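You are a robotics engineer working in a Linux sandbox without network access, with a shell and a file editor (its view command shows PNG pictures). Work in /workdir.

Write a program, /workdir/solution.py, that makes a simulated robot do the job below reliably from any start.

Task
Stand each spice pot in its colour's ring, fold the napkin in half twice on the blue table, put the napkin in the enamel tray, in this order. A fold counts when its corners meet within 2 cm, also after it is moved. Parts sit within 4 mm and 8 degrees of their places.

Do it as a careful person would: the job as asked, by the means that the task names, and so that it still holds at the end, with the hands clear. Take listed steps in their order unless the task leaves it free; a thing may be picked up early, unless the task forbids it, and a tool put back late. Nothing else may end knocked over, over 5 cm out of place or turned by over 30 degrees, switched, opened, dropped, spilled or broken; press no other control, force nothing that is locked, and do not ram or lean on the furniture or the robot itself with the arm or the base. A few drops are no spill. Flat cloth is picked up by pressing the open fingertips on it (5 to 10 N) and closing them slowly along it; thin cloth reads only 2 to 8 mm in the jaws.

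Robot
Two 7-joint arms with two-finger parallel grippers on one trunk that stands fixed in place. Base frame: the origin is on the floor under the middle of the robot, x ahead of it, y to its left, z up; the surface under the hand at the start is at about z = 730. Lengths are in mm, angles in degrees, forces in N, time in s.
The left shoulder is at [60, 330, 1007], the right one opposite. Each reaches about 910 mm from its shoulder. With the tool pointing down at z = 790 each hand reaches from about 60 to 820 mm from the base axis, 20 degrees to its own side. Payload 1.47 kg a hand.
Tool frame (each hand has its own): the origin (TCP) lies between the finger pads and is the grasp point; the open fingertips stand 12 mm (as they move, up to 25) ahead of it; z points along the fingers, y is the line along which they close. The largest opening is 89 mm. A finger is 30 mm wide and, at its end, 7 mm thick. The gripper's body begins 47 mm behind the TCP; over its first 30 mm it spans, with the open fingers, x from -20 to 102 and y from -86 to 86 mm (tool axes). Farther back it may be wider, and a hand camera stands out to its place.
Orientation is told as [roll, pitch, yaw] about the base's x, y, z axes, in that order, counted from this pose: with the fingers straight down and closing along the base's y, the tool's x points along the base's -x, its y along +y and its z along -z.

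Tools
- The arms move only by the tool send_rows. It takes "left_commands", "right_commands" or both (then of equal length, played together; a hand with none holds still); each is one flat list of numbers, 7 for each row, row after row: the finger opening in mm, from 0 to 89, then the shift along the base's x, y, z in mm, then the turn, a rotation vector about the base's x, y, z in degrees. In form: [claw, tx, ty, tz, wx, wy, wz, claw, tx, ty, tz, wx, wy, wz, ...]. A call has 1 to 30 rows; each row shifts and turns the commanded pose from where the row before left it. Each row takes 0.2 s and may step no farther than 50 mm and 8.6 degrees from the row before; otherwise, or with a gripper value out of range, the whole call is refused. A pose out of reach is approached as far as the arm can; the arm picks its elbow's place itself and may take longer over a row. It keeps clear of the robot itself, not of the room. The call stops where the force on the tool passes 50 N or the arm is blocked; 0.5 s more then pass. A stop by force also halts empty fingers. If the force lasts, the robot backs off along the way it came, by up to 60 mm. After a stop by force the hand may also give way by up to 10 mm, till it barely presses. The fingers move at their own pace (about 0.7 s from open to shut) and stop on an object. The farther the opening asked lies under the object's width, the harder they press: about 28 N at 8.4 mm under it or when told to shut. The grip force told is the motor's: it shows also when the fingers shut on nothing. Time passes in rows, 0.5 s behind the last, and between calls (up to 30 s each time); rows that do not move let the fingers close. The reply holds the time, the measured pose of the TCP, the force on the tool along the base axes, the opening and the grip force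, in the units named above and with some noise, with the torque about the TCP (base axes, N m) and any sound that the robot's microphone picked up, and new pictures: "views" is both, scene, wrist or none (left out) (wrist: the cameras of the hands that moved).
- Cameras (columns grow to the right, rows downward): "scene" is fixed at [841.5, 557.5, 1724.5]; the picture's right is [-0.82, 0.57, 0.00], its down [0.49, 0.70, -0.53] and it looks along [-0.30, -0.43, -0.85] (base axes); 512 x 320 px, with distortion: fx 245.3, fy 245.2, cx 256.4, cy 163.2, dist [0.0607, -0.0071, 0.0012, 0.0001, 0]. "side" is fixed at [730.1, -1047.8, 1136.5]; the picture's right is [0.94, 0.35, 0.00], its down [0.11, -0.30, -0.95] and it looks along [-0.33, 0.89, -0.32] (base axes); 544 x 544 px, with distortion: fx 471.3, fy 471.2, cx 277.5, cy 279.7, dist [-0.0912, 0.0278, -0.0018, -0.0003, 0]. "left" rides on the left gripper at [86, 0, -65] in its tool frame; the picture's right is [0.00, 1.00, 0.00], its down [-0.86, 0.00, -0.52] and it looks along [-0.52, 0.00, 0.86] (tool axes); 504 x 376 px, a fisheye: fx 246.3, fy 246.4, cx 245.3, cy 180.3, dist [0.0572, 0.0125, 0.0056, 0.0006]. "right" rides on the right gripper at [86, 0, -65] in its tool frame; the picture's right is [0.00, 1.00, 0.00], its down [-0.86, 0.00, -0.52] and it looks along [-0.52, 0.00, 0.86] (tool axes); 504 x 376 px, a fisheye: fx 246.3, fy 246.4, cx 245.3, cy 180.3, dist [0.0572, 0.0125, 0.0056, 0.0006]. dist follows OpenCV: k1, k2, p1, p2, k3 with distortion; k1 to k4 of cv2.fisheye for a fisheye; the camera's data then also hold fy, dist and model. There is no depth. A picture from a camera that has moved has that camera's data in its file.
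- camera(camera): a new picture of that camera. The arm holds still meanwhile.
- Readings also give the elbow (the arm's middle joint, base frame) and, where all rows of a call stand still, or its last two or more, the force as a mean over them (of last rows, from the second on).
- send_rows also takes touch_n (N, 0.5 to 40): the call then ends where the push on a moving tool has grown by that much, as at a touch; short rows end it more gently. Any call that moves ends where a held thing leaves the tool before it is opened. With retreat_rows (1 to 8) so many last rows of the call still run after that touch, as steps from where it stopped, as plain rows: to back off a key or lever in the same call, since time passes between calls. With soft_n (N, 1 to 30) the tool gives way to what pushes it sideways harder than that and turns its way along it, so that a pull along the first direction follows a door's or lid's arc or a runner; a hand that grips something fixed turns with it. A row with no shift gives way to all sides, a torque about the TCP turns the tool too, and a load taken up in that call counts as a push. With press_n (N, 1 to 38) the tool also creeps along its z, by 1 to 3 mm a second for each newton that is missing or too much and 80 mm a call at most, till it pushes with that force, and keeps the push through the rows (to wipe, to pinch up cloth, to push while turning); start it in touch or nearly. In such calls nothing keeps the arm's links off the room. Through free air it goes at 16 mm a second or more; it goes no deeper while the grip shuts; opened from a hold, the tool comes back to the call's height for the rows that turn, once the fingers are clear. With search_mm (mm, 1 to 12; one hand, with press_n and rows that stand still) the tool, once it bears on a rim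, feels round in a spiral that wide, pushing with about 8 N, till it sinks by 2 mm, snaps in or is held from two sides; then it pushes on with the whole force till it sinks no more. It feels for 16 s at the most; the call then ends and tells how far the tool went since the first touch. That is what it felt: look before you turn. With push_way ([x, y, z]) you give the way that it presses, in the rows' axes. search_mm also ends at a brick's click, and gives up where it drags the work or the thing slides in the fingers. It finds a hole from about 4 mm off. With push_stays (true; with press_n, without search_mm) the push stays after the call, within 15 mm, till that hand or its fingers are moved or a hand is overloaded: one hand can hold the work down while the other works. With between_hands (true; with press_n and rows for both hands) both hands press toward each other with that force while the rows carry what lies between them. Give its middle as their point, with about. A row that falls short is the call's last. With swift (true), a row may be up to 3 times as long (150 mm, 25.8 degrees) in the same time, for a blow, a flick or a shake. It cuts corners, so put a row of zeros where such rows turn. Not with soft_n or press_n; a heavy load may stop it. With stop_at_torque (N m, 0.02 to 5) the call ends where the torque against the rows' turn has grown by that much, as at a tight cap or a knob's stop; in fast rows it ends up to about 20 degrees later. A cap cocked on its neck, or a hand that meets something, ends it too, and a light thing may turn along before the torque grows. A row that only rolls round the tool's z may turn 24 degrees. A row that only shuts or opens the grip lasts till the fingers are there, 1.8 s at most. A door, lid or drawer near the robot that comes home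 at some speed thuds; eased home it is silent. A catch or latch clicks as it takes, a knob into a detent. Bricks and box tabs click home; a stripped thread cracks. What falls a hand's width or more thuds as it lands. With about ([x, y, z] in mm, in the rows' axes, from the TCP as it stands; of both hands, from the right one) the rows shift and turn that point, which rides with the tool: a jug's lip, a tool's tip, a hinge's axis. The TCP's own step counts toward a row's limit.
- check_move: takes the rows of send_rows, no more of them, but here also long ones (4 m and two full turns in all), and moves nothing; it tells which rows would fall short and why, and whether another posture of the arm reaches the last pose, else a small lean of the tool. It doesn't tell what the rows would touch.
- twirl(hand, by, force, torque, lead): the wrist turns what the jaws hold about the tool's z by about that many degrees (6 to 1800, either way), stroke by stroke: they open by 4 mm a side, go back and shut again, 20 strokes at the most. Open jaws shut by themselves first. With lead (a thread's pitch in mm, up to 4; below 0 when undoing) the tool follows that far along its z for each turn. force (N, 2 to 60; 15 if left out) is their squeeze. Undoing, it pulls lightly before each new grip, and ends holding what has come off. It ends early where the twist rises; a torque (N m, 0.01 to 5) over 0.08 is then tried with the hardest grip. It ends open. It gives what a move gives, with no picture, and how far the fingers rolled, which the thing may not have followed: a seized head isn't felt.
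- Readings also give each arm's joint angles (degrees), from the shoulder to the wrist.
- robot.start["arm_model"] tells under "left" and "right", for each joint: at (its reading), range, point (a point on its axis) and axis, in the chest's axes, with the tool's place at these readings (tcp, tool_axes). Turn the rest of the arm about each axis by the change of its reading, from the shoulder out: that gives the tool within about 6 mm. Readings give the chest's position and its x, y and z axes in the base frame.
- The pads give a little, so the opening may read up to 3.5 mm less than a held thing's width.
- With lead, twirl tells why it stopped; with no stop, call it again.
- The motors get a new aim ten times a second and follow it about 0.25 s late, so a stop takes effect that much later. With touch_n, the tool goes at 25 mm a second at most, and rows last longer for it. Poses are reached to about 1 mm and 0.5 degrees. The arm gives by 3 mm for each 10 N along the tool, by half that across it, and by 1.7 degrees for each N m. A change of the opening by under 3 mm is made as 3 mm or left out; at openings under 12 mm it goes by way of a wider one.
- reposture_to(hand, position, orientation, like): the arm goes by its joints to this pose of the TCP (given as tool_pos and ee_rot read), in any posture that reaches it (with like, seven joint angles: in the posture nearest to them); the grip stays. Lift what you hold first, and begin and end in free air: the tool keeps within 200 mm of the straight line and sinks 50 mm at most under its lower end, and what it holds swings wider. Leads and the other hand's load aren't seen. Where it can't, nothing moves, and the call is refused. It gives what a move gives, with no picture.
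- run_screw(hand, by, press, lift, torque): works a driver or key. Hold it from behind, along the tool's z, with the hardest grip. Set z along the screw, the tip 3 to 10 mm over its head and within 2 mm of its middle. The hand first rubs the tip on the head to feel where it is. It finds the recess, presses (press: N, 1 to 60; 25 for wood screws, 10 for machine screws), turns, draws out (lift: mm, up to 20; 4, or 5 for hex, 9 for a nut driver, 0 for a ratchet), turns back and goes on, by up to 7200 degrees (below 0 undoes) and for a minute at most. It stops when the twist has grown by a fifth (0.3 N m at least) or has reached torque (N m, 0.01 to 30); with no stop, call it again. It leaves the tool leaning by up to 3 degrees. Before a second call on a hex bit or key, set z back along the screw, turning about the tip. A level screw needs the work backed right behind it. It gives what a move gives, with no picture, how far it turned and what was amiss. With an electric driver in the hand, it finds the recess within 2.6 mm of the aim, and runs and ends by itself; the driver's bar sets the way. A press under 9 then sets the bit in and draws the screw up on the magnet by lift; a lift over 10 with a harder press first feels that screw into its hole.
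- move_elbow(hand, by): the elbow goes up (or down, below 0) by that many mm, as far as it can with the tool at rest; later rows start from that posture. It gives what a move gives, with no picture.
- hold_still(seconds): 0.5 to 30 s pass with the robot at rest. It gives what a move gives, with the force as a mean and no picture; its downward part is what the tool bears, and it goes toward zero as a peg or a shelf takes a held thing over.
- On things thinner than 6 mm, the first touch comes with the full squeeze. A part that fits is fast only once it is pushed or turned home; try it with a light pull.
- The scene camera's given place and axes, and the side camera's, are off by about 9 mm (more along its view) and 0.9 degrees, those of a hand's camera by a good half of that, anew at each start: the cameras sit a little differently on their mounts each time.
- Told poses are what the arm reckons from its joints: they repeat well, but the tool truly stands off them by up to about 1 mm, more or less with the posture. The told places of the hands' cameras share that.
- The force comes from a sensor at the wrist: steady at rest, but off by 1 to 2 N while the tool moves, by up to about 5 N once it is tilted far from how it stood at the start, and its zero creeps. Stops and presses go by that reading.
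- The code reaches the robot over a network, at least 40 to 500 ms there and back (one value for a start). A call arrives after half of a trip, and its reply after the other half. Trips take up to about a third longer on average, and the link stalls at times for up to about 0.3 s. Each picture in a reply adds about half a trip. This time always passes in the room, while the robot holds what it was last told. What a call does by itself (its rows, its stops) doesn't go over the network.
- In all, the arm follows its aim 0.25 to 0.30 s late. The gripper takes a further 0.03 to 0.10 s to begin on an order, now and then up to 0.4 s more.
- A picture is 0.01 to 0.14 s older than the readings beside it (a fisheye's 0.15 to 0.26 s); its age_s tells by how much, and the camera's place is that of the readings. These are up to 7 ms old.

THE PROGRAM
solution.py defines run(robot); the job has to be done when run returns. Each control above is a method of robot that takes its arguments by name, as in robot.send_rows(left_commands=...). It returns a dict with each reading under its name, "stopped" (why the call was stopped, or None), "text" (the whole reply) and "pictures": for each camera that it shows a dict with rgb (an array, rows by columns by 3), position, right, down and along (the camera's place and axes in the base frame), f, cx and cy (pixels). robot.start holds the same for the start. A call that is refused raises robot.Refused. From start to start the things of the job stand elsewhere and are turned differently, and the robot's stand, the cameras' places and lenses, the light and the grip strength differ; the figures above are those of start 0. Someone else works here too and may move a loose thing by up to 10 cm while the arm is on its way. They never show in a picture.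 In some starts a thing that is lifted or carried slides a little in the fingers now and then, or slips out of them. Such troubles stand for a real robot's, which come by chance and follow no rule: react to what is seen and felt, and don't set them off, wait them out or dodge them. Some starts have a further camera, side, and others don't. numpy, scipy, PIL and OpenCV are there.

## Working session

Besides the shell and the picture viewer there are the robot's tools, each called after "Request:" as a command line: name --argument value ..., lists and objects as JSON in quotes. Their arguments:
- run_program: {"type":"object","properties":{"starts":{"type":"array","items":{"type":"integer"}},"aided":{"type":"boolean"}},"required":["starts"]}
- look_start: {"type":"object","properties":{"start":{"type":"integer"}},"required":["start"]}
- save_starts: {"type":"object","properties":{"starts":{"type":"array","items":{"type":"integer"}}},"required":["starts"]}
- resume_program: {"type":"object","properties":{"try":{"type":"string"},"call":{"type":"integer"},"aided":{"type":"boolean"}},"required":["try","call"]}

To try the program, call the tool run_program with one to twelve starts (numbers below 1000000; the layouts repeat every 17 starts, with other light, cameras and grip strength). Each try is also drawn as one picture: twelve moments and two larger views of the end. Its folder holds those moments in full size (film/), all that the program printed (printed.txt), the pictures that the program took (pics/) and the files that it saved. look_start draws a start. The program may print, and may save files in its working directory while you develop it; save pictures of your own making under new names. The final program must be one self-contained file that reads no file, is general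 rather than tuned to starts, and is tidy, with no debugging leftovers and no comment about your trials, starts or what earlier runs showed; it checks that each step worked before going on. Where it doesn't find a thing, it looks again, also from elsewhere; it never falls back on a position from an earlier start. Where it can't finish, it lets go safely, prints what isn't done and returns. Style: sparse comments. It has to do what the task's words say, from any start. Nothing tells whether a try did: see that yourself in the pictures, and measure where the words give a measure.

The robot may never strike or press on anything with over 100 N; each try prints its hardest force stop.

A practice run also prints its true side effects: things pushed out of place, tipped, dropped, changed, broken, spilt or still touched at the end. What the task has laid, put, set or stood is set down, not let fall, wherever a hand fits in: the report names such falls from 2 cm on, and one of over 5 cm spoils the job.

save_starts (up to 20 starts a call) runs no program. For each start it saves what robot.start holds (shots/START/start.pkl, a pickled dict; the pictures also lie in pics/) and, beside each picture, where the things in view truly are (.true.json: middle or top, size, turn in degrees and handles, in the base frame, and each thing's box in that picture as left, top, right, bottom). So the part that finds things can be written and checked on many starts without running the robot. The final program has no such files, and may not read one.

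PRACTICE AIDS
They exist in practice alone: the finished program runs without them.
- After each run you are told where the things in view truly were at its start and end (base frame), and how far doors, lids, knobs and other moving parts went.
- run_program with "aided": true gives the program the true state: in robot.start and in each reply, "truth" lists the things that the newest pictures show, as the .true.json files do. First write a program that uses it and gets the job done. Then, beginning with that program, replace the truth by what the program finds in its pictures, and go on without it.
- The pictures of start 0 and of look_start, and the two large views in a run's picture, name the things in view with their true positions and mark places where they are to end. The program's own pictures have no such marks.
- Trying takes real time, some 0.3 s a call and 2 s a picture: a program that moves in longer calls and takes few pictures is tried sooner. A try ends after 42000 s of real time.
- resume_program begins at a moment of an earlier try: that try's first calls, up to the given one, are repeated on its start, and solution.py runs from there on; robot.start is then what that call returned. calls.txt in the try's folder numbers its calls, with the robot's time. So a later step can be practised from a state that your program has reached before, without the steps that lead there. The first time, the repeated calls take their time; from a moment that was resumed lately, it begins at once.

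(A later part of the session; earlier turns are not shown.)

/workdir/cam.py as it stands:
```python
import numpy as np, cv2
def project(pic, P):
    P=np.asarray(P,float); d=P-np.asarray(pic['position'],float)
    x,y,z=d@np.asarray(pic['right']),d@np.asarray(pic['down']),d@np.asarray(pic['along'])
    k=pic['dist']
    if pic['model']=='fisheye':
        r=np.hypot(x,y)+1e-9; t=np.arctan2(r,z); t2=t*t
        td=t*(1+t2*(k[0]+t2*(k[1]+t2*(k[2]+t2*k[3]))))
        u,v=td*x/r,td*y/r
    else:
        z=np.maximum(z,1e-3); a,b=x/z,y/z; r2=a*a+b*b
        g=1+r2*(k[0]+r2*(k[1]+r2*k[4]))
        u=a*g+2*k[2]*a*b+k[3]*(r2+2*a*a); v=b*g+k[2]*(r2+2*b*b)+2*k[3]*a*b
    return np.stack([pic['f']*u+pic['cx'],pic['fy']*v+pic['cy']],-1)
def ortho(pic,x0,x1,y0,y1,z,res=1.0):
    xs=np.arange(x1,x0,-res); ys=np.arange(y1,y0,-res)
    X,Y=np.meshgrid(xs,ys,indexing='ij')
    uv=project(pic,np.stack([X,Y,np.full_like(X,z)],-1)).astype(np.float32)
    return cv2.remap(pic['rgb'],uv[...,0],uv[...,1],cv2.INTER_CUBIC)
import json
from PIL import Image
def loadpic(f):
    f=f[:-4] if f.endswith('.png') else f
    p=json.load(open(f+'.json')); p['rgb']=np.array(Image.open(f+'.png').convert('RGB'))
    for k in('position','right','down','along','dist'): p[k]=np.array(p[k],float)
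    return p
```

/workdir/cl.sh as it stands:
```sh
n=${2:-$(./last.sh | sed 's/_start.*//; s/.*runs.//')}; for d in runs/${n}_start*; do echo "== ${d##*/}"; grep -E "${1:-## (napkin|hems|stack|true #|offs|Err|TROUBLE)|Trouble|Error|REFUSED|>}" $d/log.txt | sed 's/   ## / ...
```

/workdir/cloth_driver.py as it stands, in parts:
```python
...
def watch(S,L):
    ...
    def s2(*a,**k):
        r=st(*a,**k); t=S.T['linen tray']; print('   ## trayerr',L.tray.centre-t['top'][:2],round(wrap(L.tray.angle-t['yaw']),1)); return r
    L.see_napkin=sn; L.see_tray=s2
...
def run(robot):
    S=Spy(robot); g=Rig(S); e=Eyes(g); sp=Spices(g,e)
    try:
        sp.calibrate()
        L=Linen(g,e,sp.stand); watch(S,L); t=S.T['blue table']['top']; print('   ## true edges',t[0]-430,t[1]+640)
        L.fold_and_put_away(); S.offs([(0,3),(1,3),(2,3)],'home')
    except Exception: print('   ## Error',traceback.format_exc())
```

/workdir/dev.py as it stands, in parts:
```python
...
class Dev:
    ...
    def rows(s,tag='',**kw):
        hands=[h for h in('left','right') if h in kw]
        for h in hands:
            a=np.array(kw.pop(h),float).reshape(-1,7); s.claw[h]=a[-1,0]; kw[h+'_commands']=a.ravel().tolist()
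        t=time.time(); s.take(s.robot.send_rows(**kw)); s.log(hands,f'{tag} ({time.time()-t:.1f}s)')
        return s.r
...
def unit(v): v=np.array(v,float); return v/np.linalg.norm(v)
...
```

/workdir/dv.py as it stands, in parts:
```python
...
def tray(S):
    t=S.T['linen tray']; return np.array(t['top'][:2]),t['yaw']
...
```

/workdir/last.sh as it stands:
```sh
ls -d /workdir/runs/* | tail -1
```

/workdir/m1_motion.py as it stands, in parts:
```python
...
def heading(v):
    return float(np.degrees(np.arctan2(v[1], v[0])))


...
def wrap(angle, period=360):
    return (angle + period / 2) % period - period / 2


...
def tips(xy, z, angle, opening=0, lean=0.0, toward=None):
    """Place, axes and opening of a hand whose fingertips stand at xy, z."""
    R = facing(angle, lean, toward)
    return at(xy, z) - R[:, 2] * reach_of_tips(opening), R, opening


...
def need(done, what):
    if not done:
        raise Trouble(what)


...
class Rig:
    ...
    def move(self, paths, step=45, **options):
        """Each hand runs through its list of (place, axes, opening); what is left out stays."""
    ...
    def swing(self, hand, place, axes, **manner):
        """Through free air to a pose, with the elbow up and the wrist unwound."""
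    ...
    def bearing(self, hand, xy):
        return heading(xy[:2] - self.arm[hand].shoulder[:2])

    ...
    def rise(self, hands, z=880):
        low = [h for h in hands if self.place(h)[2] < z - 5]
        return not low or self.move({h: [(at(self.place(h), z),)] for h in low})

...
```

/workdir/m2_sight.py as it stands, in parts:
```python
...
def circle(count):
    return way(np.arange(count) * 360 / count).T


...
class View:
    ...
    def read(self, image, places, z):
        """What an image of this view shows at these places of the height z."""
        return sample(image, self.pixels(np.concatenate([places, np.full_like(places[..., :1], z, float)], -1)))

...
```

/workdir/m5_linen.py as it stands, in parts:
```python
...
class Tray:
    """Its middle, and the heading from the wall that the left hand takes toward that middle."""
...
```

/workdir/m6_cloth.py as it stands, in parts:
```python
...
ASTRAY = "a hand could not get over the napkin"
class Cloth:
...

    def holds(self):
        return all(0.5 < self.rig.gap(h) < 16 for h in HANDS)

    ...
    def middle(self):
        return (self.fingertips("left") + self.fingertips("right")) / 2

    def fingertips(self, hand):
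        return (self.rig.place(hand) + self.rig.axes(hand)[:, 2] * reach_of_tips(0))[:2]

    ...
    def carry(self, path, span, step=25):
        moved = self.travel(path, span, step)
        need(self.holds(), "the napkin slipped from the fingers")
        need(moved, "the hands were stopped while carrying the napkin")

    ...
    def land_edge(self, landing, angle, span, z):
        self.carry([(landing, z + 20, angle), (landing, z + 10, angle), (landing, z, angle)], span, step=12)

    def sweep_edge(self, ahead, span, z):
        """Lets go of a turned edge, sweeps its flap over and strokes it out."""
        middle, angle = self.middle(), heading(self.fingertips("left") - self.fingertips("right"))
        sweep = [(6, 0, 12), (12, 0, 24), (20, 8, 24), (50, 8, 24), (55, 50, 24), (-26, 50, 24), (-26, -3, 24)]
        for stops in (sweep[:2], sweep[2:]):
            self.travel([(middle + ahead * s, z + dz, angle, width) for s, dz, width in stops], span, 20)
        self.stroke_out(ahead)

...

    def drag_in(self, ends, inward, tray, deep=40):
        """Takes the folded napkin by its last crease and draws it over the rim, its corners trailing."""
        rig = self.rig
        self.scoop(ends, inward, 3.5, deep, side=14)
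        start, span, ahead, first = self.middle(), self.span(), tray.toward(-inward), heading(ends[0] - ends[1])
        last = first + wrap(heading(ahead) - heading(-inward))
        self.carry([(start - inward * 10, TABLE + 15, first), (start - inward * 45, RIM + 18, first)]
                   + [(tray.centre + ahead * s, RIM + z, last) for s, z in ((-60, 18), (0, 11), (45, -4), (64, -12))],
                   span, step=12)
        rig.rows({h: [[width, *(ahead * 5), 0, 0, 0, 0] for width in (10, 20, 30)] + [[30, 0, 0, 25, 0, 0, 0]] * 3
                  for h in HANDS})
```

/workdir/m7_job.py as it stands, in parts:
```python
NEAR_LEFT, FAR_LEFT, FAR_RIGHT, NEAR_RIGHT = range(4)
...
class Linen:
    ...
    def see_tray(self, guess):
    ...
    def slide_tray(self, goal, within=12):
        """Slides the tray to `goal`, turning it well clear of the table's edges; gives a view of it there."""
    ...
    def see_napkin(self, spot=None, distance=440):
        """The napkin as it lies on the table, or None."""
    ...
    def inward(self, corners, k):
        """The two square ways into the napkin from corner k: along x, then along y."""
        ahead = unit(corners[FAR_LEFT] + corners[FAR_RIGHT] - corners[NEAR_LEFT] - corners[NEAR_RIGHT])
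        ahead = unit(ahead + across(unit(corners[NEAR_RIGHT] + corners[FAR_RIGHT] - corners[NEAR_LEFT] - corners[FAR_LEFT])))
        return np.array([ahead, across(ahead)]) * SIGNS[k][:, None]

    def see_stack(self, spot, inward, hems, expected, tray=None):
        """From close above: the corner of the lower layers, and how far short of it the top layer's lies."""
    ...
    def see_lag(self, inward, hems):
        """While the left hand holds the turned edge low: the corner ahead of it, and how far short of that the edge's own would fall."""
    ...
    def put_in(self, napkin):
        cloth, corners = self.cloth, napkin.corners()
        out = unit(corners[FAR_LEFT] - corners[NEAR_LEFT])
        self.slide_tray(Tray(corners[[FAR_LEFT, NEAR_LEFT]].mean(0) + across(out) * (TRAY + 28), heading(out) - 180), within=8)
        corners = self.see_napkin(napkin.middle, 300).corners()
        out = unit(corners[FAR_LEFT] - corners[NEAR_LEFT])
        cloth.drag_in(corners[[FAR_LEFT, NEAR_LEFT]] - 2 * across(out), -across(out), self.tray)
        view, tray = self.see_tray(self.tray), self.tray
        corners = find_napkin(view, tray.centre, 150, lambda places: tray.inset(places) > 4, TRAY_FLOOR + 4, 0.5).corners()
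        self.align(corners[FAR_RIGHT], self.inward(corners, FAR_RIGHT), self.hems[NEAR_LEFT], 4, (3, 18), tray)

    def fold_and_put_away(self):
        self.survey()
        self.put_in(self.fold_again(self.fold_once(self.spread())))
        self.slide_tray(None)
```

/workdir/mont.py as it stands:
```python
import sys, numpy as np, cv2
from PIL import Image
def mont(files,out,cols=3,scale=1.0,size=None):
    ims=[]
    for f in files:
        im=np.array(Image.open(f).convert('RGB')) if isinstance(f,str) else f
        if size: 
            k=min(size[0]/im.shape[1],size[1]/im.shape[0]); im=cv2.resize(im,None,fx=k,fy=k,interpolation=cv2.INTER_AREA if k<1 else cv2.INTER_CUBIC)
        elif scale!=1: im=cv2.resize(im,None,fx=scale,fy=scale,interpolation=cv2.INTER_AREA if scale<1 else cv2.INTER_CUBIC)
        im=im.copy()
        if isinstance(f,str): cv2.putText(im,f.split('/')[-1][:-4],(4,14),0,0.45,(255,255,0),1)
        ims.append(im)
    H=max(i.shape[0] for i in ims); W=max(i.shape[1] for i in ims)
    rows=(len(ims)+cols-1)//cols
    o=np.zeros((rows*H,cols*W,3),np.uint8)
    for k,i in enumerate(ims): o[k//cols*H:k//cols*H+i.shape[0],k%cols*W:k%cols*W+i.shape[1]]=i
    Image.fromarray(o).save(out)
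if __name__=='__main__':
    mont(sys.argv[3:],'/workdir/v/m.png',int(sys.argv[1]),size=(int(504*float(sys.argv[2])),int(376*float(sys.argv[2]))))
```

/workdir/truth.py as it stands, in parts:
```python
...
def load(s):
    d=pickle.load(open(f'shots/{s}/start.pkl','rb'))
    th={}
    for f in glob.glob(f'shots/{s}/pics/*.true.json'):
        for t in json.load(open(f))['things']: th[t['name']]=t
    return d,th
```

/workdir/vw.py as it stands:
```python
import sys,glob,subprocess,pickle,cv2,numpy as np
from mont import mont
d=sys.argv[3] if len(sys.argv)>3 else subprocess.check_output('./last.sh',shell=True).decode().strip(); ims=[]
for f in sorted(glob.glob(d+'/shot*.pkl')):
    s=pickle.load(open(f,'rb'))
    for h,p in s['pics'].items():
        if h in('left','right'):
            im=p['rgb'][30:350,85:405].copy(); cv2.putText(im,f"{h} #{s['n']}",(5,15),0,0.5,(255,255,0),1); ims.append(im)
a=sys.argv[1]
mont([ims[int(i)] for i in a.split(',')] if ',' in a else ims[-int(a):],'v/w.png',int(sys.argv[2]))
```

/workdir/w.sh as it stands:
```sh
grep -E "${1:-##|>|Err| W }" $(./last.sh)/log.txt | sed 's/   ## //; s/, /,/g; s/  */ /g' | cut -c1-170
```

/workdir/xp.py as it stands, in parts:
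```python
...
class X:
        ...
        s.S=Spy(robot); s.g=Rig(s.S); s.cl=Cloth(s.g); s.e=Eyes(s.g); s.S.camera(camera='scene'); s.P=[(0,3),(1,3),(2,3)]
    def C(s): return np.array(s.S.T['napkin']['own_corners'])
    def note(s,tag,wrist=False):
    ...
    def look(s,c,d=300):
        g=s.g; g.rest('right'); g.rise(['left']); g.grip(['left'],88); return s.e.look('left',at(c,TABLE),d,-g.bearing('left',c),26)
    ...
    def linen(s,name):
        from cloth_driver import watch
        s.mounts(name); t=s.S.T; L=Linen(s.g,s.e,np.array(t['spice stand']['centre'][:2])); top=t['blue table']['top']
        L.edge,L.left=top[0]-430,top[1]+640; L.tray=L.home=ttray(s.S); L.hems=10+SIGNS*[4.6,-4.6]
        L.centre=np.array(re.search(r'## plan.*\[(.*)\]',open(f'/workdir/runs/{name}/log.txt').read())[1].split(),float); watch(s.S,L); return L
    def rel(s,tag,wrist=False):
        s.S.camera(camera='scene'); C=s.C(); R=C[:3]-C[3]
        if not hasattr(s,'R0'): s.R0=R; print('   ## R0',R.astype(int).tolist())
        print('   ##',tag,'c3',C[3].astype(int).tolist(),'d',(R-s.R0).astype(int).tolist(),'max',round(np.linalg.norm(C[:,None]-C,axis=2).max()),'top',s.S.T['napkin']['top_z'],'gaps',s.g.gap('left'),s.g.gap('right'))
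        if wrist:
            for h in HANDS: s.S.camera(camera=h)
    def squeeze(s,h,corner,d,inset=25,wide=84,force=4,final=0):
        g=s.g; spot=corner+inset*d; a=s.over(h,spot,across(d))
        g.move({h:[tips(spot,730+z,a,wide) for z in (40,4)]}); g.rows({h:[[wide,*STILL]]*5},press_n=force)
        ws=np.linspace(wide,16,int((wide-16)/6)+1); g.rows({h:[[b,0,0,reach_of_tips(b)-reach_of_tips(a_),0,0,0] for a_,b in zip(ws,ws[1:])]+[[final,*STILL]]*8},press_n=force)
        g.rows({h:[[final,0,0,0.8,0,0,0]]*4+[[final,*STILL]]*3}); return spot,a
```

View /workdir/v/w.png

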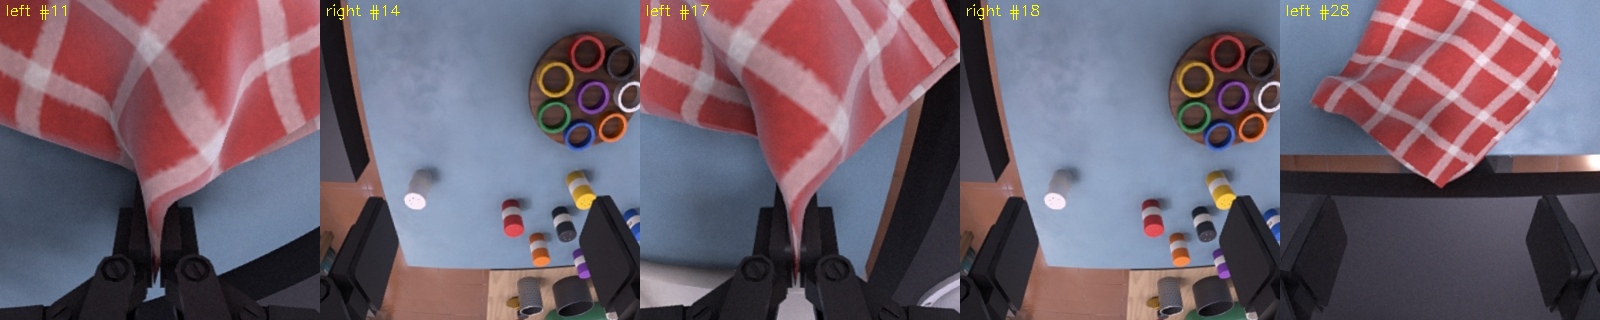

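```bash
cd /workdir && for r in 103_start12 103_start6 103_start4 103_start2; do echo $r; grep -E "NAP|offs|## lag|ltrue" runs/$r/log.txt | tail -9 | head -7 | sed 's/, /,/g' | cut -c1-140; done; grep -E "##|W " runs/100_start2/log.txt | sed 's/, /,/g' | cut -c1-140 | head -20; grep -n "NAP" runs/103_start6/log.txt | cut -c1-30
```

```text
103_start12
   NAP  #118 [[532,212,731],[535,196,732],[534,-131,731],[532,-127,731]] 0.52 748.0 d [16,327,4,339,343,323]
   ## offs fold_once #126 [[3,-16,1],[2,-4,0]] max 343
   ## lag [ 523.6 -132.2] [ 3.5 52.1] [ -7.3 -12.7]
   ## ltrue #137 {0: [2,52,25],1: [-5,51,40],2: [-3,-3,1],3: [-2,2,1]}
   NAP  #154 [[529,-155,733],[525,-159,733],[526,-148,731],[525,-144,730]] 0.27 753.0 d [5,11,4,12,7,15]
   ## offs fold_again #154 [[4,-11,3],[0,-15,3],[1,-4,1]] max 15
   NAP  #168 [[529,-155,733],[525,-159,733],[526,-148,731],[525,-144,730]] 0.27 753.0 d [5,11,4,12,7,15]
103_start6
   NAP  #118 [[445,211,731],[449,194,731],[448,-130,732],[449,-130,731]] 0.52 747.0 d [17,324,1,341,341,324]
   ## offs fold_once #126 [[4,-17,0],[-1,0,1]] max 341
   ## lag [ 441.1 -128.5] [ 8.8 47.1] [-1.4  5.8]
   ## ltrue #137 {0: [1,48,13],1: [-5,47,25],2: [-1,3,8],3: [-2,3,1]}
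   NAP  #154 [[453,-122,732],[450,-129,731],[442,-133,731],[444,-130,731]] 0.27 755.0 d [7,8,3,12,15,6]
   ## offs fold_again #154 [[9,8,1],[6,1,0],[-2,-3,0]] max 16
   NAP  #168 [[453,-122,732],[450,-129,731],[442,-133,731],[444,-130,731]] 0.27 755.0 d [7,8,3,12,15,6]
103_start4
   NAP  #160 [[445,275,731],[451,264,736],[448,-74,735],[443,-56,731]] 0.52 747.0 d [13,338,19,331,349,320]
   ## offs fold_once #168 [[6,-11,5],[5,-18,4]] max 349
   ## lag [444.  -68.6] [ 7.8 44.1] [ 9.8 -6.9]
   ## ltrue #179 {0: [-3,45,15],1: [1,44,47],2: [-2,0,4],3: [3,19,0]}
   NAP  #196 [[441,-80,734],[438,-83,731],[447,-75,732],[441,-56,730]] 0.26 758.0 d [5,12,20,24,8,27]
   ## offs fold_again #196 [[0,-24,4],[-3,-27,1],[6,-19,2]] max 27
   NAP  #210 [[441,-80,734],[438,-83,731],[447,-75,732],[441,-56,730]] 0.26 758.0 d [5,12,20,24,8,27]
103_start2
   NAP  #41 [[462,237,735],[395,40,735],[561,4,735],[635,212,735]] 0.39 786.0 d [208,169,220,174,253,295]
   NAP  #75 [[368,207,773],[541,144,732],[587,-173,754],[283,-79,746]] 0.81 773.0 d [188,321,318,299,439,341]
   NAP  #89 [[374,230,757],[541,144,732],[587,-173,754],[283,-79,746]] 0.82 759.0 d [189,321,318,322,455,341]
   NAP  #111 [[253,175,731],[572,168,731],[580,-162,733],[248,-151,733]] 0.98 741.0 d [319,330,332,326,469,454]
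   NAP  #132 [[439,173,738],[449,162,736],[452,-169,734],[440,-154,731]] 0.53 747.0 d [15,331,19,327,342,316]
   ## offs fold_once #140 [[10,-11,-2],[12,-15,3]] max 342
    L.fold_and_put_away(); S.offs([(0,3),(1,3),(2,3)],'home')
   ## variant 099_start2
      W [[247,174,731],[579,170,731],[586,-165,736],[251,-166,731]]
      W [[247,174,731],[579,170,731],[586,-165,736],[251,-166,731]]
      W [[247,174,731],[580,169,731],[586,-165,736],[251,-166,731]]
      W [[247,174,731],[544,165,733],[548,-165,734],[252,-166,731]]
      W [[247,174,731],[538,166,734],[545,-166,736],[252,-166,731]]
      W [[247,174,731],[499,167,792],[505,-164,792],[252,-166,731]]
      W [[247,174,731],[499,171,792],[505,-167,793],[252,-166,731]]
      W [[246,174,731],[311,171,768],[315,-165,770],[254,-166,731]]
      W [[241,172,731],[304,170,738],[308,-164,739],[253,-165,731]]
   ## lag left [239.7 172. ] [304.1 161.2] 27.8 0.39
   ## ltrue #13 {0: [1,0,1],1: [64,3,8]}
   ## lag right [ 253.2 -165.9] [ 307.4 -152.8] 25.7 0.37
   ## ltrue #14 {2: [55,1,9],3: [0,1,1]}
      W [[210,165,731],[266,169,738],[278,-165,739],[230,-167,731]]
      W [[204,163,731],[258,168,745],[276,-164,740],[230,-166,731]]
      W [[203,164,731],[230,165,744],[218,-161,742],[230,-167,731]]
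      W [[203,164,731],[230,165,744],[218,-161,742],[231,-166,731]]
      W [[199,160,731],[208,157,742],[213,-161,742],[227,-164,730]]
      W [[199,164,731],[209,161,744],[211,-161,743],[225,-164,731]]
49:   NAP  #41 [[544, 436, 735
91:   NAP  #75 [[305, 207, 731
117:   NAP  #97 [[250, 209, 73
142:   NAP  #118 [[445, 211, 7
189:   NAP  #154 [[453, -122, 
211:   NAP  #168 [[453, -122, 
```

```bash
cd /workdir && grep -n -A16 "def iron" m6_v2.bak; grep -n -B3 -A22 "iron" m7_v2.bak | head -70; grep -E "NAP" runs/103_start4/log.txt | sed -n '4,6p'; grep -E "NAP" runs/103_start{6,12}/log.txt | grep "#97"
```

```text
129:    def iron(self, ends, inward, shifts, seconds):
130-        """Presses the ends of an edge flat and draws them along the table by `shifts`."""
131-        rig, along = self.rig, unit(ends[0] - ends[1])
132-        spots = [end - SIDE[h] * 14 * along + 21 * inward for h, end in zip(HANDS, ends)]
133-        angles = [heading(along), heading(-along)]
134-        self.hover(spots, angles, 24)
135-        need(rig.move({h: [tips(s, TABLE + z, a, 24) for z in (40, 6)] for h, s, a in zip(HANDS, spots, angles)}), ASTRAY)
136-        rig.rows({h: [[24, *STILL]] * 5 for h in HANDS}, press_n=7)
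137-        rig.rows({h: [[24, *(shift / 6), 0, 0, 0, 0]] * 6 + [[24, *STILL]] * int(5 * seconds)
138-                  for h, shift in zip(HANDS, shifts)}, press_n=12)
139-        rig.rows({h: [[24, 0, 0, dz, 0, 0, 0] for dz in (10, 40, 40)] for h in HANDS})
140-
141-    def turn_edge(self, ends, goal, layers):
142-        """Lifts the edge between `ends` and turns it over, till it hangs just short of `goal`; gives the hands' span."""
143-        start, finish, held = np.mean(ends, 0), np.mean(goal, 0), unit(ends[0] - ends[1])
144-        self.scoop(ends, across(held) * np.sign(across(held) @ (finish - start)), layers, DEEP)
145-        ahead, radius, span = unit(finish - start), norm(finish - start) / 2 - DEEP, self.span()
227-        cloth, corners = self.cloth, napkin.corners()
228-        along = unit(corners[NEAR_LEFT] - corners[NEAR_RIGHT])
229-        shears = [(corners[NEAR_LEFT] - corners[FAR_LEFT]) @ along + 2, (corners[NEAR_RIGHT] - corners[FAR_RIGHT]) @ along - 2]
230:        cloth.iron(corners[[FAR_LEFT, FAR_RIGHT]], across(along), np.outer(shears, along), 2)
231-        napkin = self.see_napkin()
232-        need(napkin and napkin.flat(), "the napkin does not lie flat")
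233-        corners, even = napkin.corners(), NAPKIN % PITCH / 2
234-        ways = [self.inward(corners, k) for k in range(4)]
235-        hems = np.array([inward @ (top - corner) for inward in ways for corner, top, _ in [napkin.stack(inward)]])
236-        self.hems = even + SIGNS * (SIGNS * (hems - even)).mean(0)
237-        print("   ## hems", hems.round(1).tolist(), self.hems[0])
238-        self.fold(corners[[FAR_LEFT, FAR_RIGHT]], corners[[NEAR_LEFT, NEAR_RIGHT]], 1,
239-                  {"left": self.hems[FAR_LEFT, 0], "right": self.hems[FAR_RIGHT, 0]})
240-        for lower, upper in ((NEAR_LEFT, FAR_LEFT), (NEAR_RIGHT, FAR_RIGHT)):
241-            self.align(corners[lower], ways[lower], self.hems[upper], 2, (3, 3))
242-        return self.see_napkin(self.centre - [85, 0], 360)
243-
244-    def fold_again(self, napkin):
245-        corners = napkin.corners()
246-        out = across(unit(corners[NEAR_RIGHT] - corners[NEAR_LEFT]))
247-        start, finish = corners[NEAR_LEFT], corners[NEAR_RIGHT]
248-        self.fold(np.array([start + 166 * out, start]), np.array([finish + 166 * out, finish]), 2, {"right": self.hems[NEAR_LEFT, 1]})
249-        self.align(finish, np.array([out, across(out)]), self.hems[NEAR_LEFT], 4, (3, 3))
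250-        return self.see_napkin(self.centre - [85, 85], 300)
251-
252-    def put_in(self, napkin):
   NAP  #117 [[236, 260, 731], [572, 249, 732], [563, -73, 744], [251, -58, 731]] 0.93 746.0 d [336, 322, 312, 318, 466, 444]
   NAP  #139 [[272, 271, 731], [612, 258, 735], [600, -80, 734], [275, -51, 731]] 0.98 740.0 d [340, 338, 326, 322, 480, 457]
   NAP  #160 [[445, 275, 731], [451, 264, 736], [448, -74, 735], [443, -56, 731]] 0.52 747.0 d [13, 338, 19, 331, 349, 320]
runs/103_start6/log.txt:   NAP  #97 [[250, 209, 731], [576, 194, 731], [579, -127, 731], [248, -132, 731]] 0.97 743.0 d [326, 321, 331, 341, 470, 462]
runs/103_start12/log.txt:   NAP  #97 [[333, 208, 731], [663, 197, 731], [663, -131, 731], [335, -129, 731]] 0.98 738.0 d [330, 328, 328, 337, 473, 462]
```

```bash
cd /workdir && cat > om.py <<'E'
# om.py half px cols run:n[,n] ...
import sys,glob,pickle,cv2,numpy as np
from mont import mont
from cam import ortho
half=float(sys.argv[1]); px=int(sys.argv[2]); cols=int(sys.argv[3]); ims=[]
for a in sys.argv[4:]:
    r,ns=a.split(':'); ns=[int(n) for n in ns.split(',')]
    for f in sorted(glob.glob(f'runs/{r}/shot*.pkl')):
        d=pickle.load(open(f,'rb')); T=d['truth']
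        if d['n'] not in ns: continue
        for h,p in d['pics'].items():
            if h not in('left','right'): continue
            C=np.array(T['napkin']['own_corners']); c=np.array(T['napkin']['centre'])
            im=ortho(p,c[0]-half,c[0]+half,c[1]-half,c[1]+half,732,2*half/px).copy()
            for i,q in enumerate(C):
                u=(int((c[1]+half-q[1])*px/2/half),int((c[0]+half-q[0])*px/2/half)); cv2.circle(im,u,2,(0,255,0),-1); cv2.putText(im,str(i),(u[0]+3,u[1]),0,0.4,(0,255,0),1)
            cv2.putText(im,f"{r} #{d['n']}",(5,15),0,0.5,(255,255,0),1); ims.append(im)
mont(ims,'v/m.png',cols)
E
python3 om.py 200 380 4 103_start6:97 103_start12:97 103_start4:139 103_start2:111 103_start6:118 103_start12:118 103_start4:160 103_start2:132
```

```text
(no output)
```

View /workdir/v/m.png

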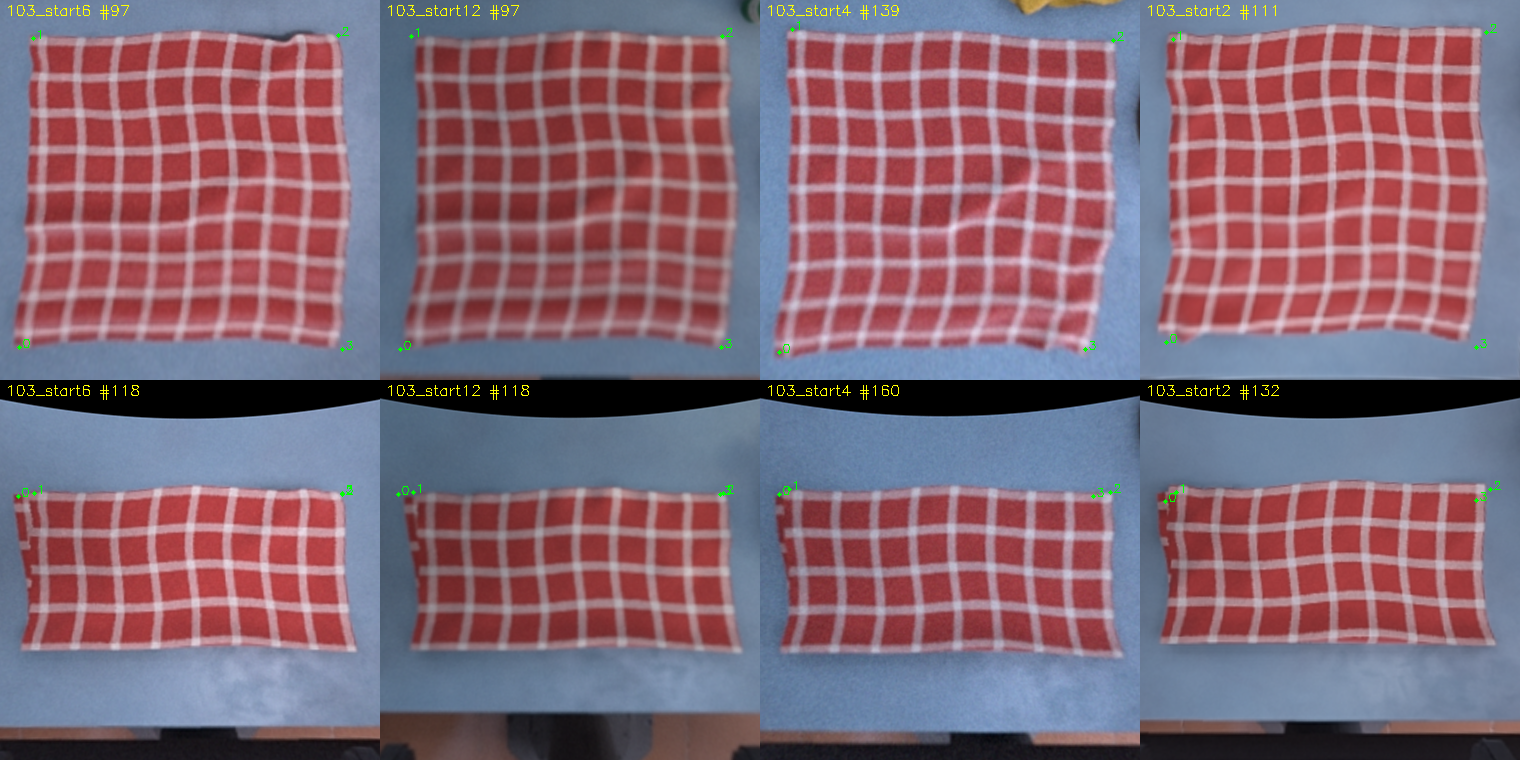

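```bash
cd /workdir && cp m6_cloth.py m6_v3.bak && cp m7_job.py m7_v3.bak && python3 - <<'E'
s=open('m6_cloth.py').read()
i=s.index('    def drag_in')
s=s[:i]+'''    def squeeze(self, corner, out, floor):
        """The left fingers stand on either side of a corner that points along `out`, and gather it; gives their place and heading."""
        rig, spot = self.rig, corner - 25 * way(out)
        angle = rig.bearing("left", spot) + 50 + wrap(out - rig.bearing("left", spot) - 50, 180)
        poses = [tips(spot, floor, angle, width) for width in np.linspace(84, 16, 12)]
        rig.rise(["left"])
        need(rig.swing("left", poses[0][0] + 120 * UP, poses[0][1]) and rig.go("left", poses[0][0] + 32 * UP, *poses[0][1:])
             and rig.go("left", poses[0][0] + 4 * UP, touch_n=5), ASTRAY)
        rig.rows({"left": [[84, *STILL]] * 5}, press_n=4)
        rig.rows({"left": [row(a, b) for a, b in zip(poses, poses[1:])] + [[0, *STILL]] * 8}, press_n=4)
        rig.rows({"left": [[0, 0, 0, 1, 0, 0, 0]] * 4 + [[0, *STILL]] * 3})
        need(self.holds(["left"]), "a pinch caught no cloth")
        return spot, angle

    def drag_in(self, corner, out, tray):
        """Draws the folded napkin by its closed corner over a corner of the tray, its loose corners trailing."""
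        rig = self.rig
        spot, angle = self.squeeze(corner, out, TABLE)
        course = heading(tray.centre - spot)
        course -= wrap(course - tray.angle - 45, 90)
        twist, ahead = wrap(course - out), way(course)
        path = [tips(spot + 20 * way(course - 20), TABLE + 15, angle + twist / 4), tips(spot + 60 * way(course - 10), RIM + 12, angle + twist * 2 / 3)]
        path += [tips(tray.centre + s * ahead, RIM + z, angle + twist) for s, z in ((-150, 18), (0, 16), (75, -4), (102, -17))]
        need(rig.move({"left": path}, step=12) and self.holds(["left"]), "the napkin slipped from the fingers")
        rig.rows({"left": [[width, *STILL] for width in (15, 30, 45)] + [[45, 0, 0, 30, 0, 0, 0]] * 3})
'''
s=s.replace('''    def holds(self):
        return all(0.5 < self.rig.gap(h) < 16 for h in HANDS)''','''    def holds(self, hands=HANDS):
        return all(0.5 < self.rig.gap(h) < 16 for h in hands)''')
open('m6_cloth.py','w').write(s)
s=open('m7_job.py').read()
i=s.index('        out = unit(corners[FAR_LEFT] - corners[NEAR_LEFT])\n        self.slide_tray'); j=s.index('        view, tray = self.see_tray(self.tray), self.tray')
s=s[:i]+'''        self.slide_tray(Tray(corners[NEAR_LEFT] + 275 * way(55), -168))
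        corners = self.see_napkin(napkin.middle, 300).corners()
        cloth.drag_in(corners[NEAR_LEFT], heading(corners[NEAR_LEFT] - corners[FAR_RIGHT]), self.tray)
        self.see_tray(self.tray)

'''+s[s.index('    def fold_and_put_away'):]
open('m7_job.py','w').write(s)
E
cat > solution.py <<'E'
import sys,traceback,os; sys.path.insert(0,'/workdir')
from xp import *
def run(robot):
  x=X(robot); g,cl=x.g,x.cl
  try:
    L=x.linen('103_start'+os.getcwd().split('start')[-1]); n=L.see_napkin(x.C()[3,:2]+[-85,85],300); x.rel('start')
    L.put_in(n); L.look(L.tray.centre,220); print('   ##',np.array(x.S.T['napkin']['centre'])-x.S.T['linen tray']['top'],x.S.T['napkin']['top_z'])
  except Exception: print('   ## Error',traceback.format_exc())
E
```

```text
(no output)
```

Request:
resume_program --try "103_start6" --call 154 --aided true

```text
start 6: the program ran to its end; ended at 349 s after 37 calls; force stops 0; side effects: none; picture: runs/108_start6/film.png
truly, at the start (base frame, mm): spice stand middle [494.0, -321.0, 743.0], turned 5.0 degrees; salt pot middle [272.0, -456.0, 758.0], turned -80.0 degrees; pepper pot middle [495.0, -532.0, 758.0], turned 64.0 degrees; chilli pot middle [408.0, -513.0, 758.0], turned 58.0 degrees; turmeric pot middle [505.0, -459.0, 758.0], turned 19.0 degrees; coriander pot middle [735.0, -555.0, 758.0], turned 35.0 degrees; cumin pot middle [642.0, -549.0, 758.0], turned -63.0 degrees; ginger pot middle [464.0, -597.0, 758.0], turned 33.0 degrees; cloves pot middle [565.0, -655.0, 758.0], turned 108.0 degrees; napkin middle [565.0, 315.0, 749.0], its own corners [[544.0, 436.0, 735.0], [416.0, 271.0, 735.0], [561.0, 183.0, 735.0], [699.0, 355.0, 735.0]], 39% lying open; blue table top [640.0, -55.0,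 730.0], turned -90.0 degrees; linen tray top [566.0, 313.0, 734.0], turned -121.0 degrees; enamel tray middle [566.0, 313.0, 742.0], turned -121.0 degrees
truly, at the end (base frame, mm): spice stand middle [494.0, -321.0, 743.0], turned 5.0 degrees; salt pot middle [272.0, -456.0, 758.0], turned -80.0 degrees; pepper pot middle [495.0, -532.0, 758.0], turned 64.0 degrees; chilli pot middle [408.0, -513.0, 758.0], turned 58.0 degrees; turmeric pot middle [505.0, -459.0, 758.0], turned 19.0 degrees; coriander pot middle [735.0, -555.0, 758.0], turned 35.0 degrees; cumin pot middle [642.0, -549.0, 758.0], turned -63.0 degrees; ginger pot middle [464.0, -597.0, 758.0], turned 33.0 degrees; cloves pot middle [565.0, -655.0, 758.0], turned 108.0 degrees; napkin middle [431.0, 246.0, 741.0], its own corners [[381.0, 144.0, 736.0], [371.0, 147.0, 735.0], [367.0, 155.0, 735.0], [372.0, 154.0, 735.0]], 25% lying open; blue table top [640.0, -55.0, 730.0], turned -90.0 degrees; linen tray top [425.0, 237.0, 734.0], turned -168.0 degrees; enamel tray middle [425.0, 237.0, 742.0], turned -168.0 degrees
```

Request:
resume_program --try "103_start12" --call 154 --aided true

```text
start 12: the program ran to its end; ended at 366 s after 37 calls; force stops 0; side effects: none; picture: runs/109_start12/film.png
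truly, at the start (base frame, mm): spice stand middle [512.0, -254.0, 743.0], turned 102.0 degrees; salt pot middle [549.0, -406.0, 758.0], turned 82.0 degrees; pepper pot middle [543.0, -460.0, 758.0], turned 177.0 degrees; chilli pot middle [603.0, -410.0, 758.0], turned 174.0 degrees; turmeric pot middle [553.0, -550.0, 758.0], turned 121.0 degrees; coriander pot middle [692.0, -162.0, 758.0], turned -168.0 degrees; cumin pot middle [686.0, -345.0, 758.0], turned 179.0 degrees; ginger pot middle [694.0, -509.0, 758.0], turned 121.0 degrees; cloves pot middle [712.0, -441.0, 758.0], turned 38.0 degrees; napkin middle [657.0, 420.0, 749.0], its own corners [[624.0, 538.0, 735.0], [513.0, 362.0, 735.0], [665.0, 288.0, 735.0], [787.0, 473.0, 735.0]], 39% lying open; blue table top [740.0, 45.0, 730.0], turned -90.0 degrees; linen tray top [659.0, 418.0, 734.0], turned -116.0 degrees; inner sleeve middle [570.0, -665.0, 767.0], turned 0.0 degrees; flame spreader middle [555.0, -760.0, 743.0], turned 0.0 degrees; filler cap middle [580.0, -840.0, 740.0], turned 0.0 degrees; outer sleeve middle [680.0, -695.0, 764.0], turned 0.0 degrees
truly, at the end (base frame, mm): spice stand middle [512.0, -254.0, 743.0], turned 102.0 degrees; salt pot middle [549.0, -406.0, 758.0], turned 82.0 degrees; pepper pot middle [543.0, -460.0, 758.0], turned 177.0 degrees; chilli pot middle [603.0, -410.0, 758.0], turned 174.0 degrees; turmeric pot middle [553.0, -550.0, 758.0], turned 121.0 degrees; coriander pot middle [692.0, -162.0, 758.0], turned -168.0 degrees; cumin pot middle [686.0, -345.0, 758.0], turned 179.0 degrees; ginger pot middle [694.0, -509.0, 758.0], turned 121.0 degrees; cloves pot middle [712.0, -441.0, 758.0], turned 38.0 degrees; napkin middle [538.0, 263.0, 740.0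], its own corners [[479.0, 166.0, 736.0], [469.0, 169.0, 736.0], [474.0, 174.0, 735.0], [477.0, 173.0, 735.0]], 25% lying open; blue table top [740.0, 45.0, 730.0], turned -90.0 degrees; linen tray top [535.0, 253.0, 734.0], turned -168.0 degrees; enamel tray middle [535.0, 253.0, 742.0], turned -168.0 degrees; yellow t-shirt middle [830.0, 53.0, 763.0], its own corners (two of the hem, then the upper outer ends) [[777.0, -26.0, 732.0], [757.0, 149.0, 735.0], [825.0, 120.0, 731.0], [833.0, 31.0, 731.0]], the middle of its top edge [847.0, 117.0, 732.0], 18% lying open; inner sleeve middle [570.0, -665.0, 767.0], turned 0.0 degrees
```

```bash
cd /workdir && cat > lw.py <<'E'
# lw.py cols k pattern... : last k left pics of each run
import sys,glob,pickle,cv2
from mont import mont
ims=[]
for d in sorted(sum((glob.glob('runs/'+p) for p in sys.argv[3:]),[])):
    L=[]
    for f in sorted(glob.glob(d+'/shot*.pkl'))[-12:]:
        s=pickle.load(open(f,'rb'))
        if 'left' in s['pics']:
            im=s['pics']['left']['rgb'][10:330,85:405].copy(); cv2.putText(im,f"{d[5:]} #{s['n']}",(5,15),0,0.5,(255,255,0),1); L.append(im)
    ims+=[L[int(i)] for i in sys.argv[2].split(',') if len(L)>=abs(int(i))]
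mont(ims,'v/w.png',int(sys.argv[1]))
E
for n in 108 109; do ./cl.sh "## (R0|offs|\[|Err)|>|Trouble" $n; done; python3 lw.py 4 -2,-1 '108*' '109*'
```

```text
== 108_start6
R0 [[9,8,1],[6,1,0],[-2,-3,0]]
offs put_in #34 [[9,-10,1],[-1,-7,0],[-5,1,0]] max 18
[6. 9. 7.] 776.0
== 109_start12
R0 [[4,-11,3],[0,-15,3],[1,-4,1]]
offs put_in #34 [[2,-7,1],[-8,-4,1],[-3,1,0]] max 10
[ 3. 10. 6.] 770.0
```

View /workdir/v/w.png

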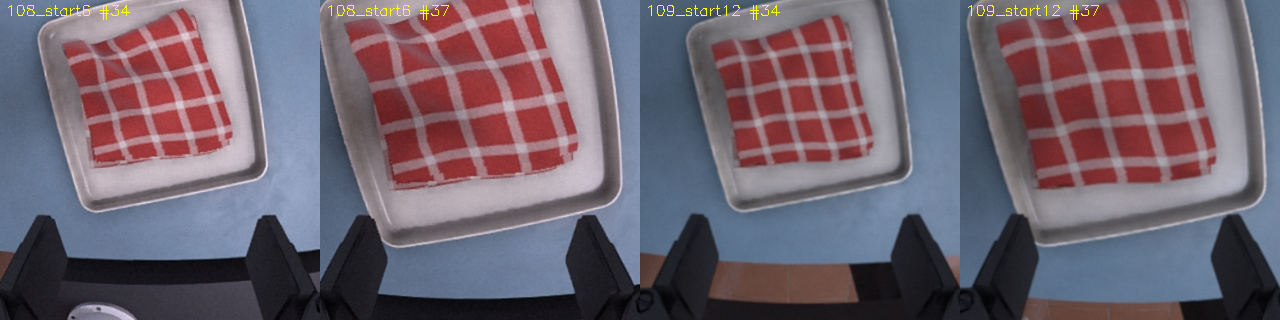

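```bash
cd /workdir && tail -25 runs/103_start2/log.txt | grep -E "^1[45]|Trouble" | cut -c1-170; cat > pk.py <<'E'
# pk.py cols run:n[,n] ...
import sys,glob,pickle,cv2
from mont import mont
ims=[]
for a in sys.argv[2:]:
    r,ns=a.split(':'); ns=[int(n) for n in ns.split(',')]
    for f in sorted(glob.glob(f'runs/{r}/shot*.pkl')):
        s=pickle.load(open(f,'rb'))
        if s['n'] in ns:
            for h,p in s['pics'].items():
                im=p['rgb'][20:350,70:420].copy(); cv2.putText(im,f"{r} #{s['n']}",(5,15),0,0.5,(255,255,0),1); ims.append(im)
mont(ims,'v/w.png',int(sys.argv[1]))
E
python3 pk.py 4 103_start2:151 103_start6:137 103_start12:137 103_start4:179
```

```text
141 send  3s t263  |l [ 360 -146  879] y-180 F[0 0 0] gap87.6 g0
142 repo  5s t267  |l [431 159 895] y-178 F[0 0 0] gap87.6 g0 q[-74  29 104 135 -34  58  53] e444
143 repo  7s t272  |r [ 289 -100  895] y2 F[0 0 1] gap50.0 g0 q[  47  -23   -2  152    0   51 -136] e-379
144 send  5s t275  |l [431 160 862] y-178 F[0 0 0] gap54.5 g0 |r [289 154 863] y2 F[0 0 1] gap54.8 g0
145 send  4s t276  |l [431 159 757] y-178 F[0 0 0] gap54.5 g0 |r [289 156 757] y2 F[0 0 1] gap54.8 g0
146 send press_n=9 9s t278  |l [431 159 753] y-178 F[-3  1 11] gap55.5 g2 T[-30 140  10] |r [289 156 752] y2 F[-1 -1  8] gap56.0 g2 T[-20  80   0]
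147 send press_n=9 32s t282  |l [433 136 757] y-178 F[-1  3  9] gap8.4 g21 T[ 10 -90  20] |r [291 135 756] y2 F[0 1 9] gap4.4 g13 T[-20 -40   0]
148 send  30s t284  |l [432 136 762] y-178 F[0 1 4] gap6.0 g16 |r [289 132 757] y2 F[1 0 1] gap4.0 g13
149 send  33s t288  |l [ 438 -108  790] y-178 F[-1  0  0] gap2.8 g10 |r [ 296 -114  790] y2 F[1 0 1] gap4.0 g13
150 send  12s t290  |l [ 440 -117  764] y-178 F[0 0 3] gap2.8 g10 |r [ 298 -118  768] y2 F[0 1 8] gap4.0 g12
151 camera {'camera': 'left'}
spy.Trouble: the napkin does not lie as it should for its fold
```

View /workdir/v/w.png

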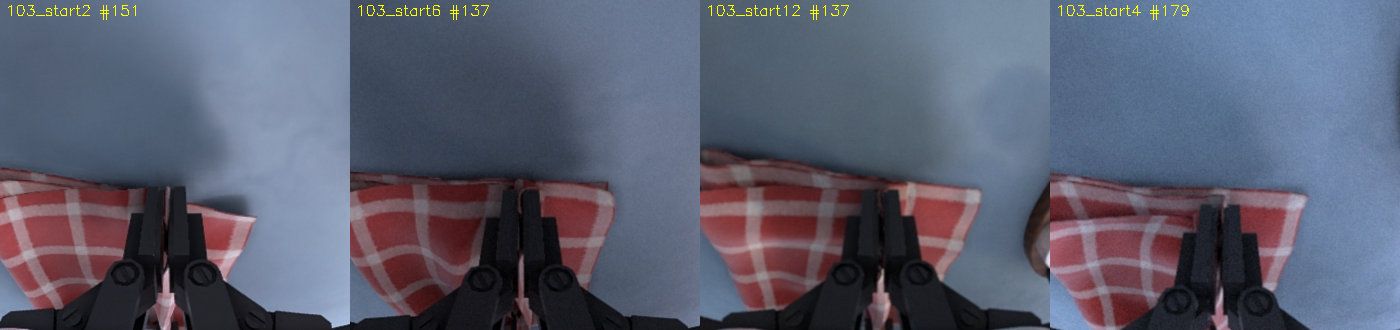

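```bash
cd /workdir && cat > solution.py <<'E'
import sys,traceback,os; sys.path.insert(0,'/workdir')
from xp import *
def run(robot):
  x=X(robot); g,cl=x.g,x.cl
  try:
    L=x.linen('103_start'+os.getcwd().split('start')[-1]); angle=heading(cl.fingertips('left')-cl.fingertips('right')); inward=np.array([-way(angle),way(angle+90)])
    span=cl.span(); low=TABLE+10; R=126
    for want in ((0,3),(0,3),(0,15),(0,3)):
        corner,short=L.see_lag(inward,L.hems[0]); here=cl.middle(); land=here-(short-want)@inward
        arc=lambda p:[(p+inward[1]*(R*(1-s)-8),TABLE+1+R*z,angle) for s,z in ARC[2:]]+[(p+inward[1]*8,TABLE+36,angle)]
        cl.carry(arc(here)[::-1]+arc(land),span); cl.land_edge(land,angle,span,low)
    corner,short=L.see_lag(inward,L.hems[0])
    cl.sweep_edge(-inward[1],span,low-1); L.see_stack(corner,inward,L.hems[0],(3,3)); x.rel('end')
  except Exception: print('   ## Error',traceback.format_exc())
E
```

```text
(no output)
```

Request:
resume_program --try "109_start12" --call 137 --aided true

```text
start 12: the program ran to its end; ended at 322 s after 28 calls; force stops 0; side effects: none; picture: runs/110_start12/film.png
truly, at the start (base frame, mm): spice stand middle [512.0, -254.0, 743.0], turned 102.0 degrees; salt pot middle [549.0, -406.0, 758.0], turned 82.0 degrees; pepper pot middle [543.0, -460.0, 758.0], turned 177.0 degrees; chilli pot middle [603.0, -410.0, 758.0], turned 174.0 degrees; turmeric pot middle [553.0, -550.0, 758.0], turned 121.0 degrees; coriander pot middle [692.0, -162.0, 758.0], turned -168.0 degrees; cumin pot middle [686.0, -345.0, 758.0], turned 179.0 degrees; ginger pot middle [694.0, -509.0, 758.0], turned 121.0 degrees; cloves pot middle [712.0, -441.0, 758.0], turned 38.0 degrees; napkin middle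 [657.0, 420.0, 749.0], its own corners [[624.0, 538.0, 735.0], [513.0, 362.0, 735.0], [665.0, 288.0, 735.0], [787.0, 473.0, 735.0]], 39% lying open; blue table top [740.0, 45.0, 730.0], turned -90.0 degrees; linen tray top [659.0, 418.0, 734.0], turned -116.0 degrees; inner sleeve middle [570.0, -665.0, 767.0], turned 0.0 degrees; flame spreader middle [555.0, -760.0, 743.0], turned 0.0 degrees; filler cap middle [580.0, -840.0, 740.0], turned 0.0 degrees; outer sleeve middle [680.0, -695.0, 764.0], turned 0.0 degrees
truly, at the end (base frame, mm): spice stand middle [512.0, -254.0, 743.0], turned 102.0 degrees; salt pot middle [549.0, -406.0, 758.0], turned 82.0 degrees; pepper pot middle [543.0, -460.0, 758.0], turned 177.0 degrees; chilli pot middle [603.0, -410.0, 758.0], turned 174.0 degrees; turmeric pot middle [553.0, -550.0, 758.0], turned 121.0 degrees; coriander pot middle [692.0, -162.0, 758.0], turned -168.0 degrees; cumin pot middle [686.0, -345.0, 758.0], turned 179.0 degrees; ginger pot middle [694.0, -509.0, 758.0], turned 121.0 degrees; cloves pot middle [712.0, -441.0, 758.0], turned 38.0 degrees; napkin middle [449.0, -55.0, 733.0], its own corners [[516.0, -134.0, 734.0], [520.0, -138.0, 732.0], [521.0, -142.0, 731.0], [523.0, -137.0, 731.0]], 27% lying open; blue table top [740.0, 45.0, 730.0], turned -90.0 degrees; linen tray top [450.0, 383.0, 734.0], turned -180.0 degrees; inner sleeve middle [570.0, -665.0, 767.0], turned 0.0 degrees; yellow t-shirt middle [830.0, 53.0, 763.0], its own corners (two of the hem, then the upper outer ends) [[777.0, -26.0, 732.0], [757.0, 149.0, 735.0], [825.0, 120.0, 731.0], [833.0, 31.0, 731.0]], the middle of its top edge [847.0, 117.0, 732.0], 18% lying open
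```

```bash
cd /workdir && ./w.sh; python3 vw.py 6 6
```

```text
lag [ 522.9 -132.7] [ 3. 52.1] [ -9. -11.7]
ltrue #2 {0: [0,53,25],1: [-6,51,40],2: [-4,-2,1],3: [-3,3,1]}
lag [ 523.9 -131.9] [13.6 65.9] [ 1.5 -0.8]
ltrue #5 {0: [12,66,27],1: [4,66,42],2: [-3,-2,1],3: [-2,2,1]}
lag [ 521.9 -131.8] [ 9.2 68.5] [-1.4 11.4]
ltrue #8 {0: [7,69,29],1: [0,68,43],2: [-4,-1,1],3: [-5,4,1]}
lag [ 522.3 -132.7] [11.7 74.1] [ 3.7 17.9]
ltrue #11 {0: [9,74,28],1: [2,74,42],2: [-2,-2,1],3: [-3,3,1]}
lag [ 519.4 -134.6] [ 5.7 61.5] [0.3 6.1]
ltrue #14 {0: [4,62,26],1: [-4,62,41],2: [1,-4,1],3: [-2,2,1]}
stack [ 530.3 -144.7] [ 526. -136.3] [3.9 8.6] 0.34
true #27 {0: [14,11,4],1: [10,7,2],2: [9,3,1],3: [7,8,1]}
R0 [[-7,3,3],[-3,-1,1],[-2,-5,0]]
end c3 [523,-137,731] d [[0,0,0],[0,0,0],[0,0,0]] max 10 top 748.0 gaps 87.7 76.9
```

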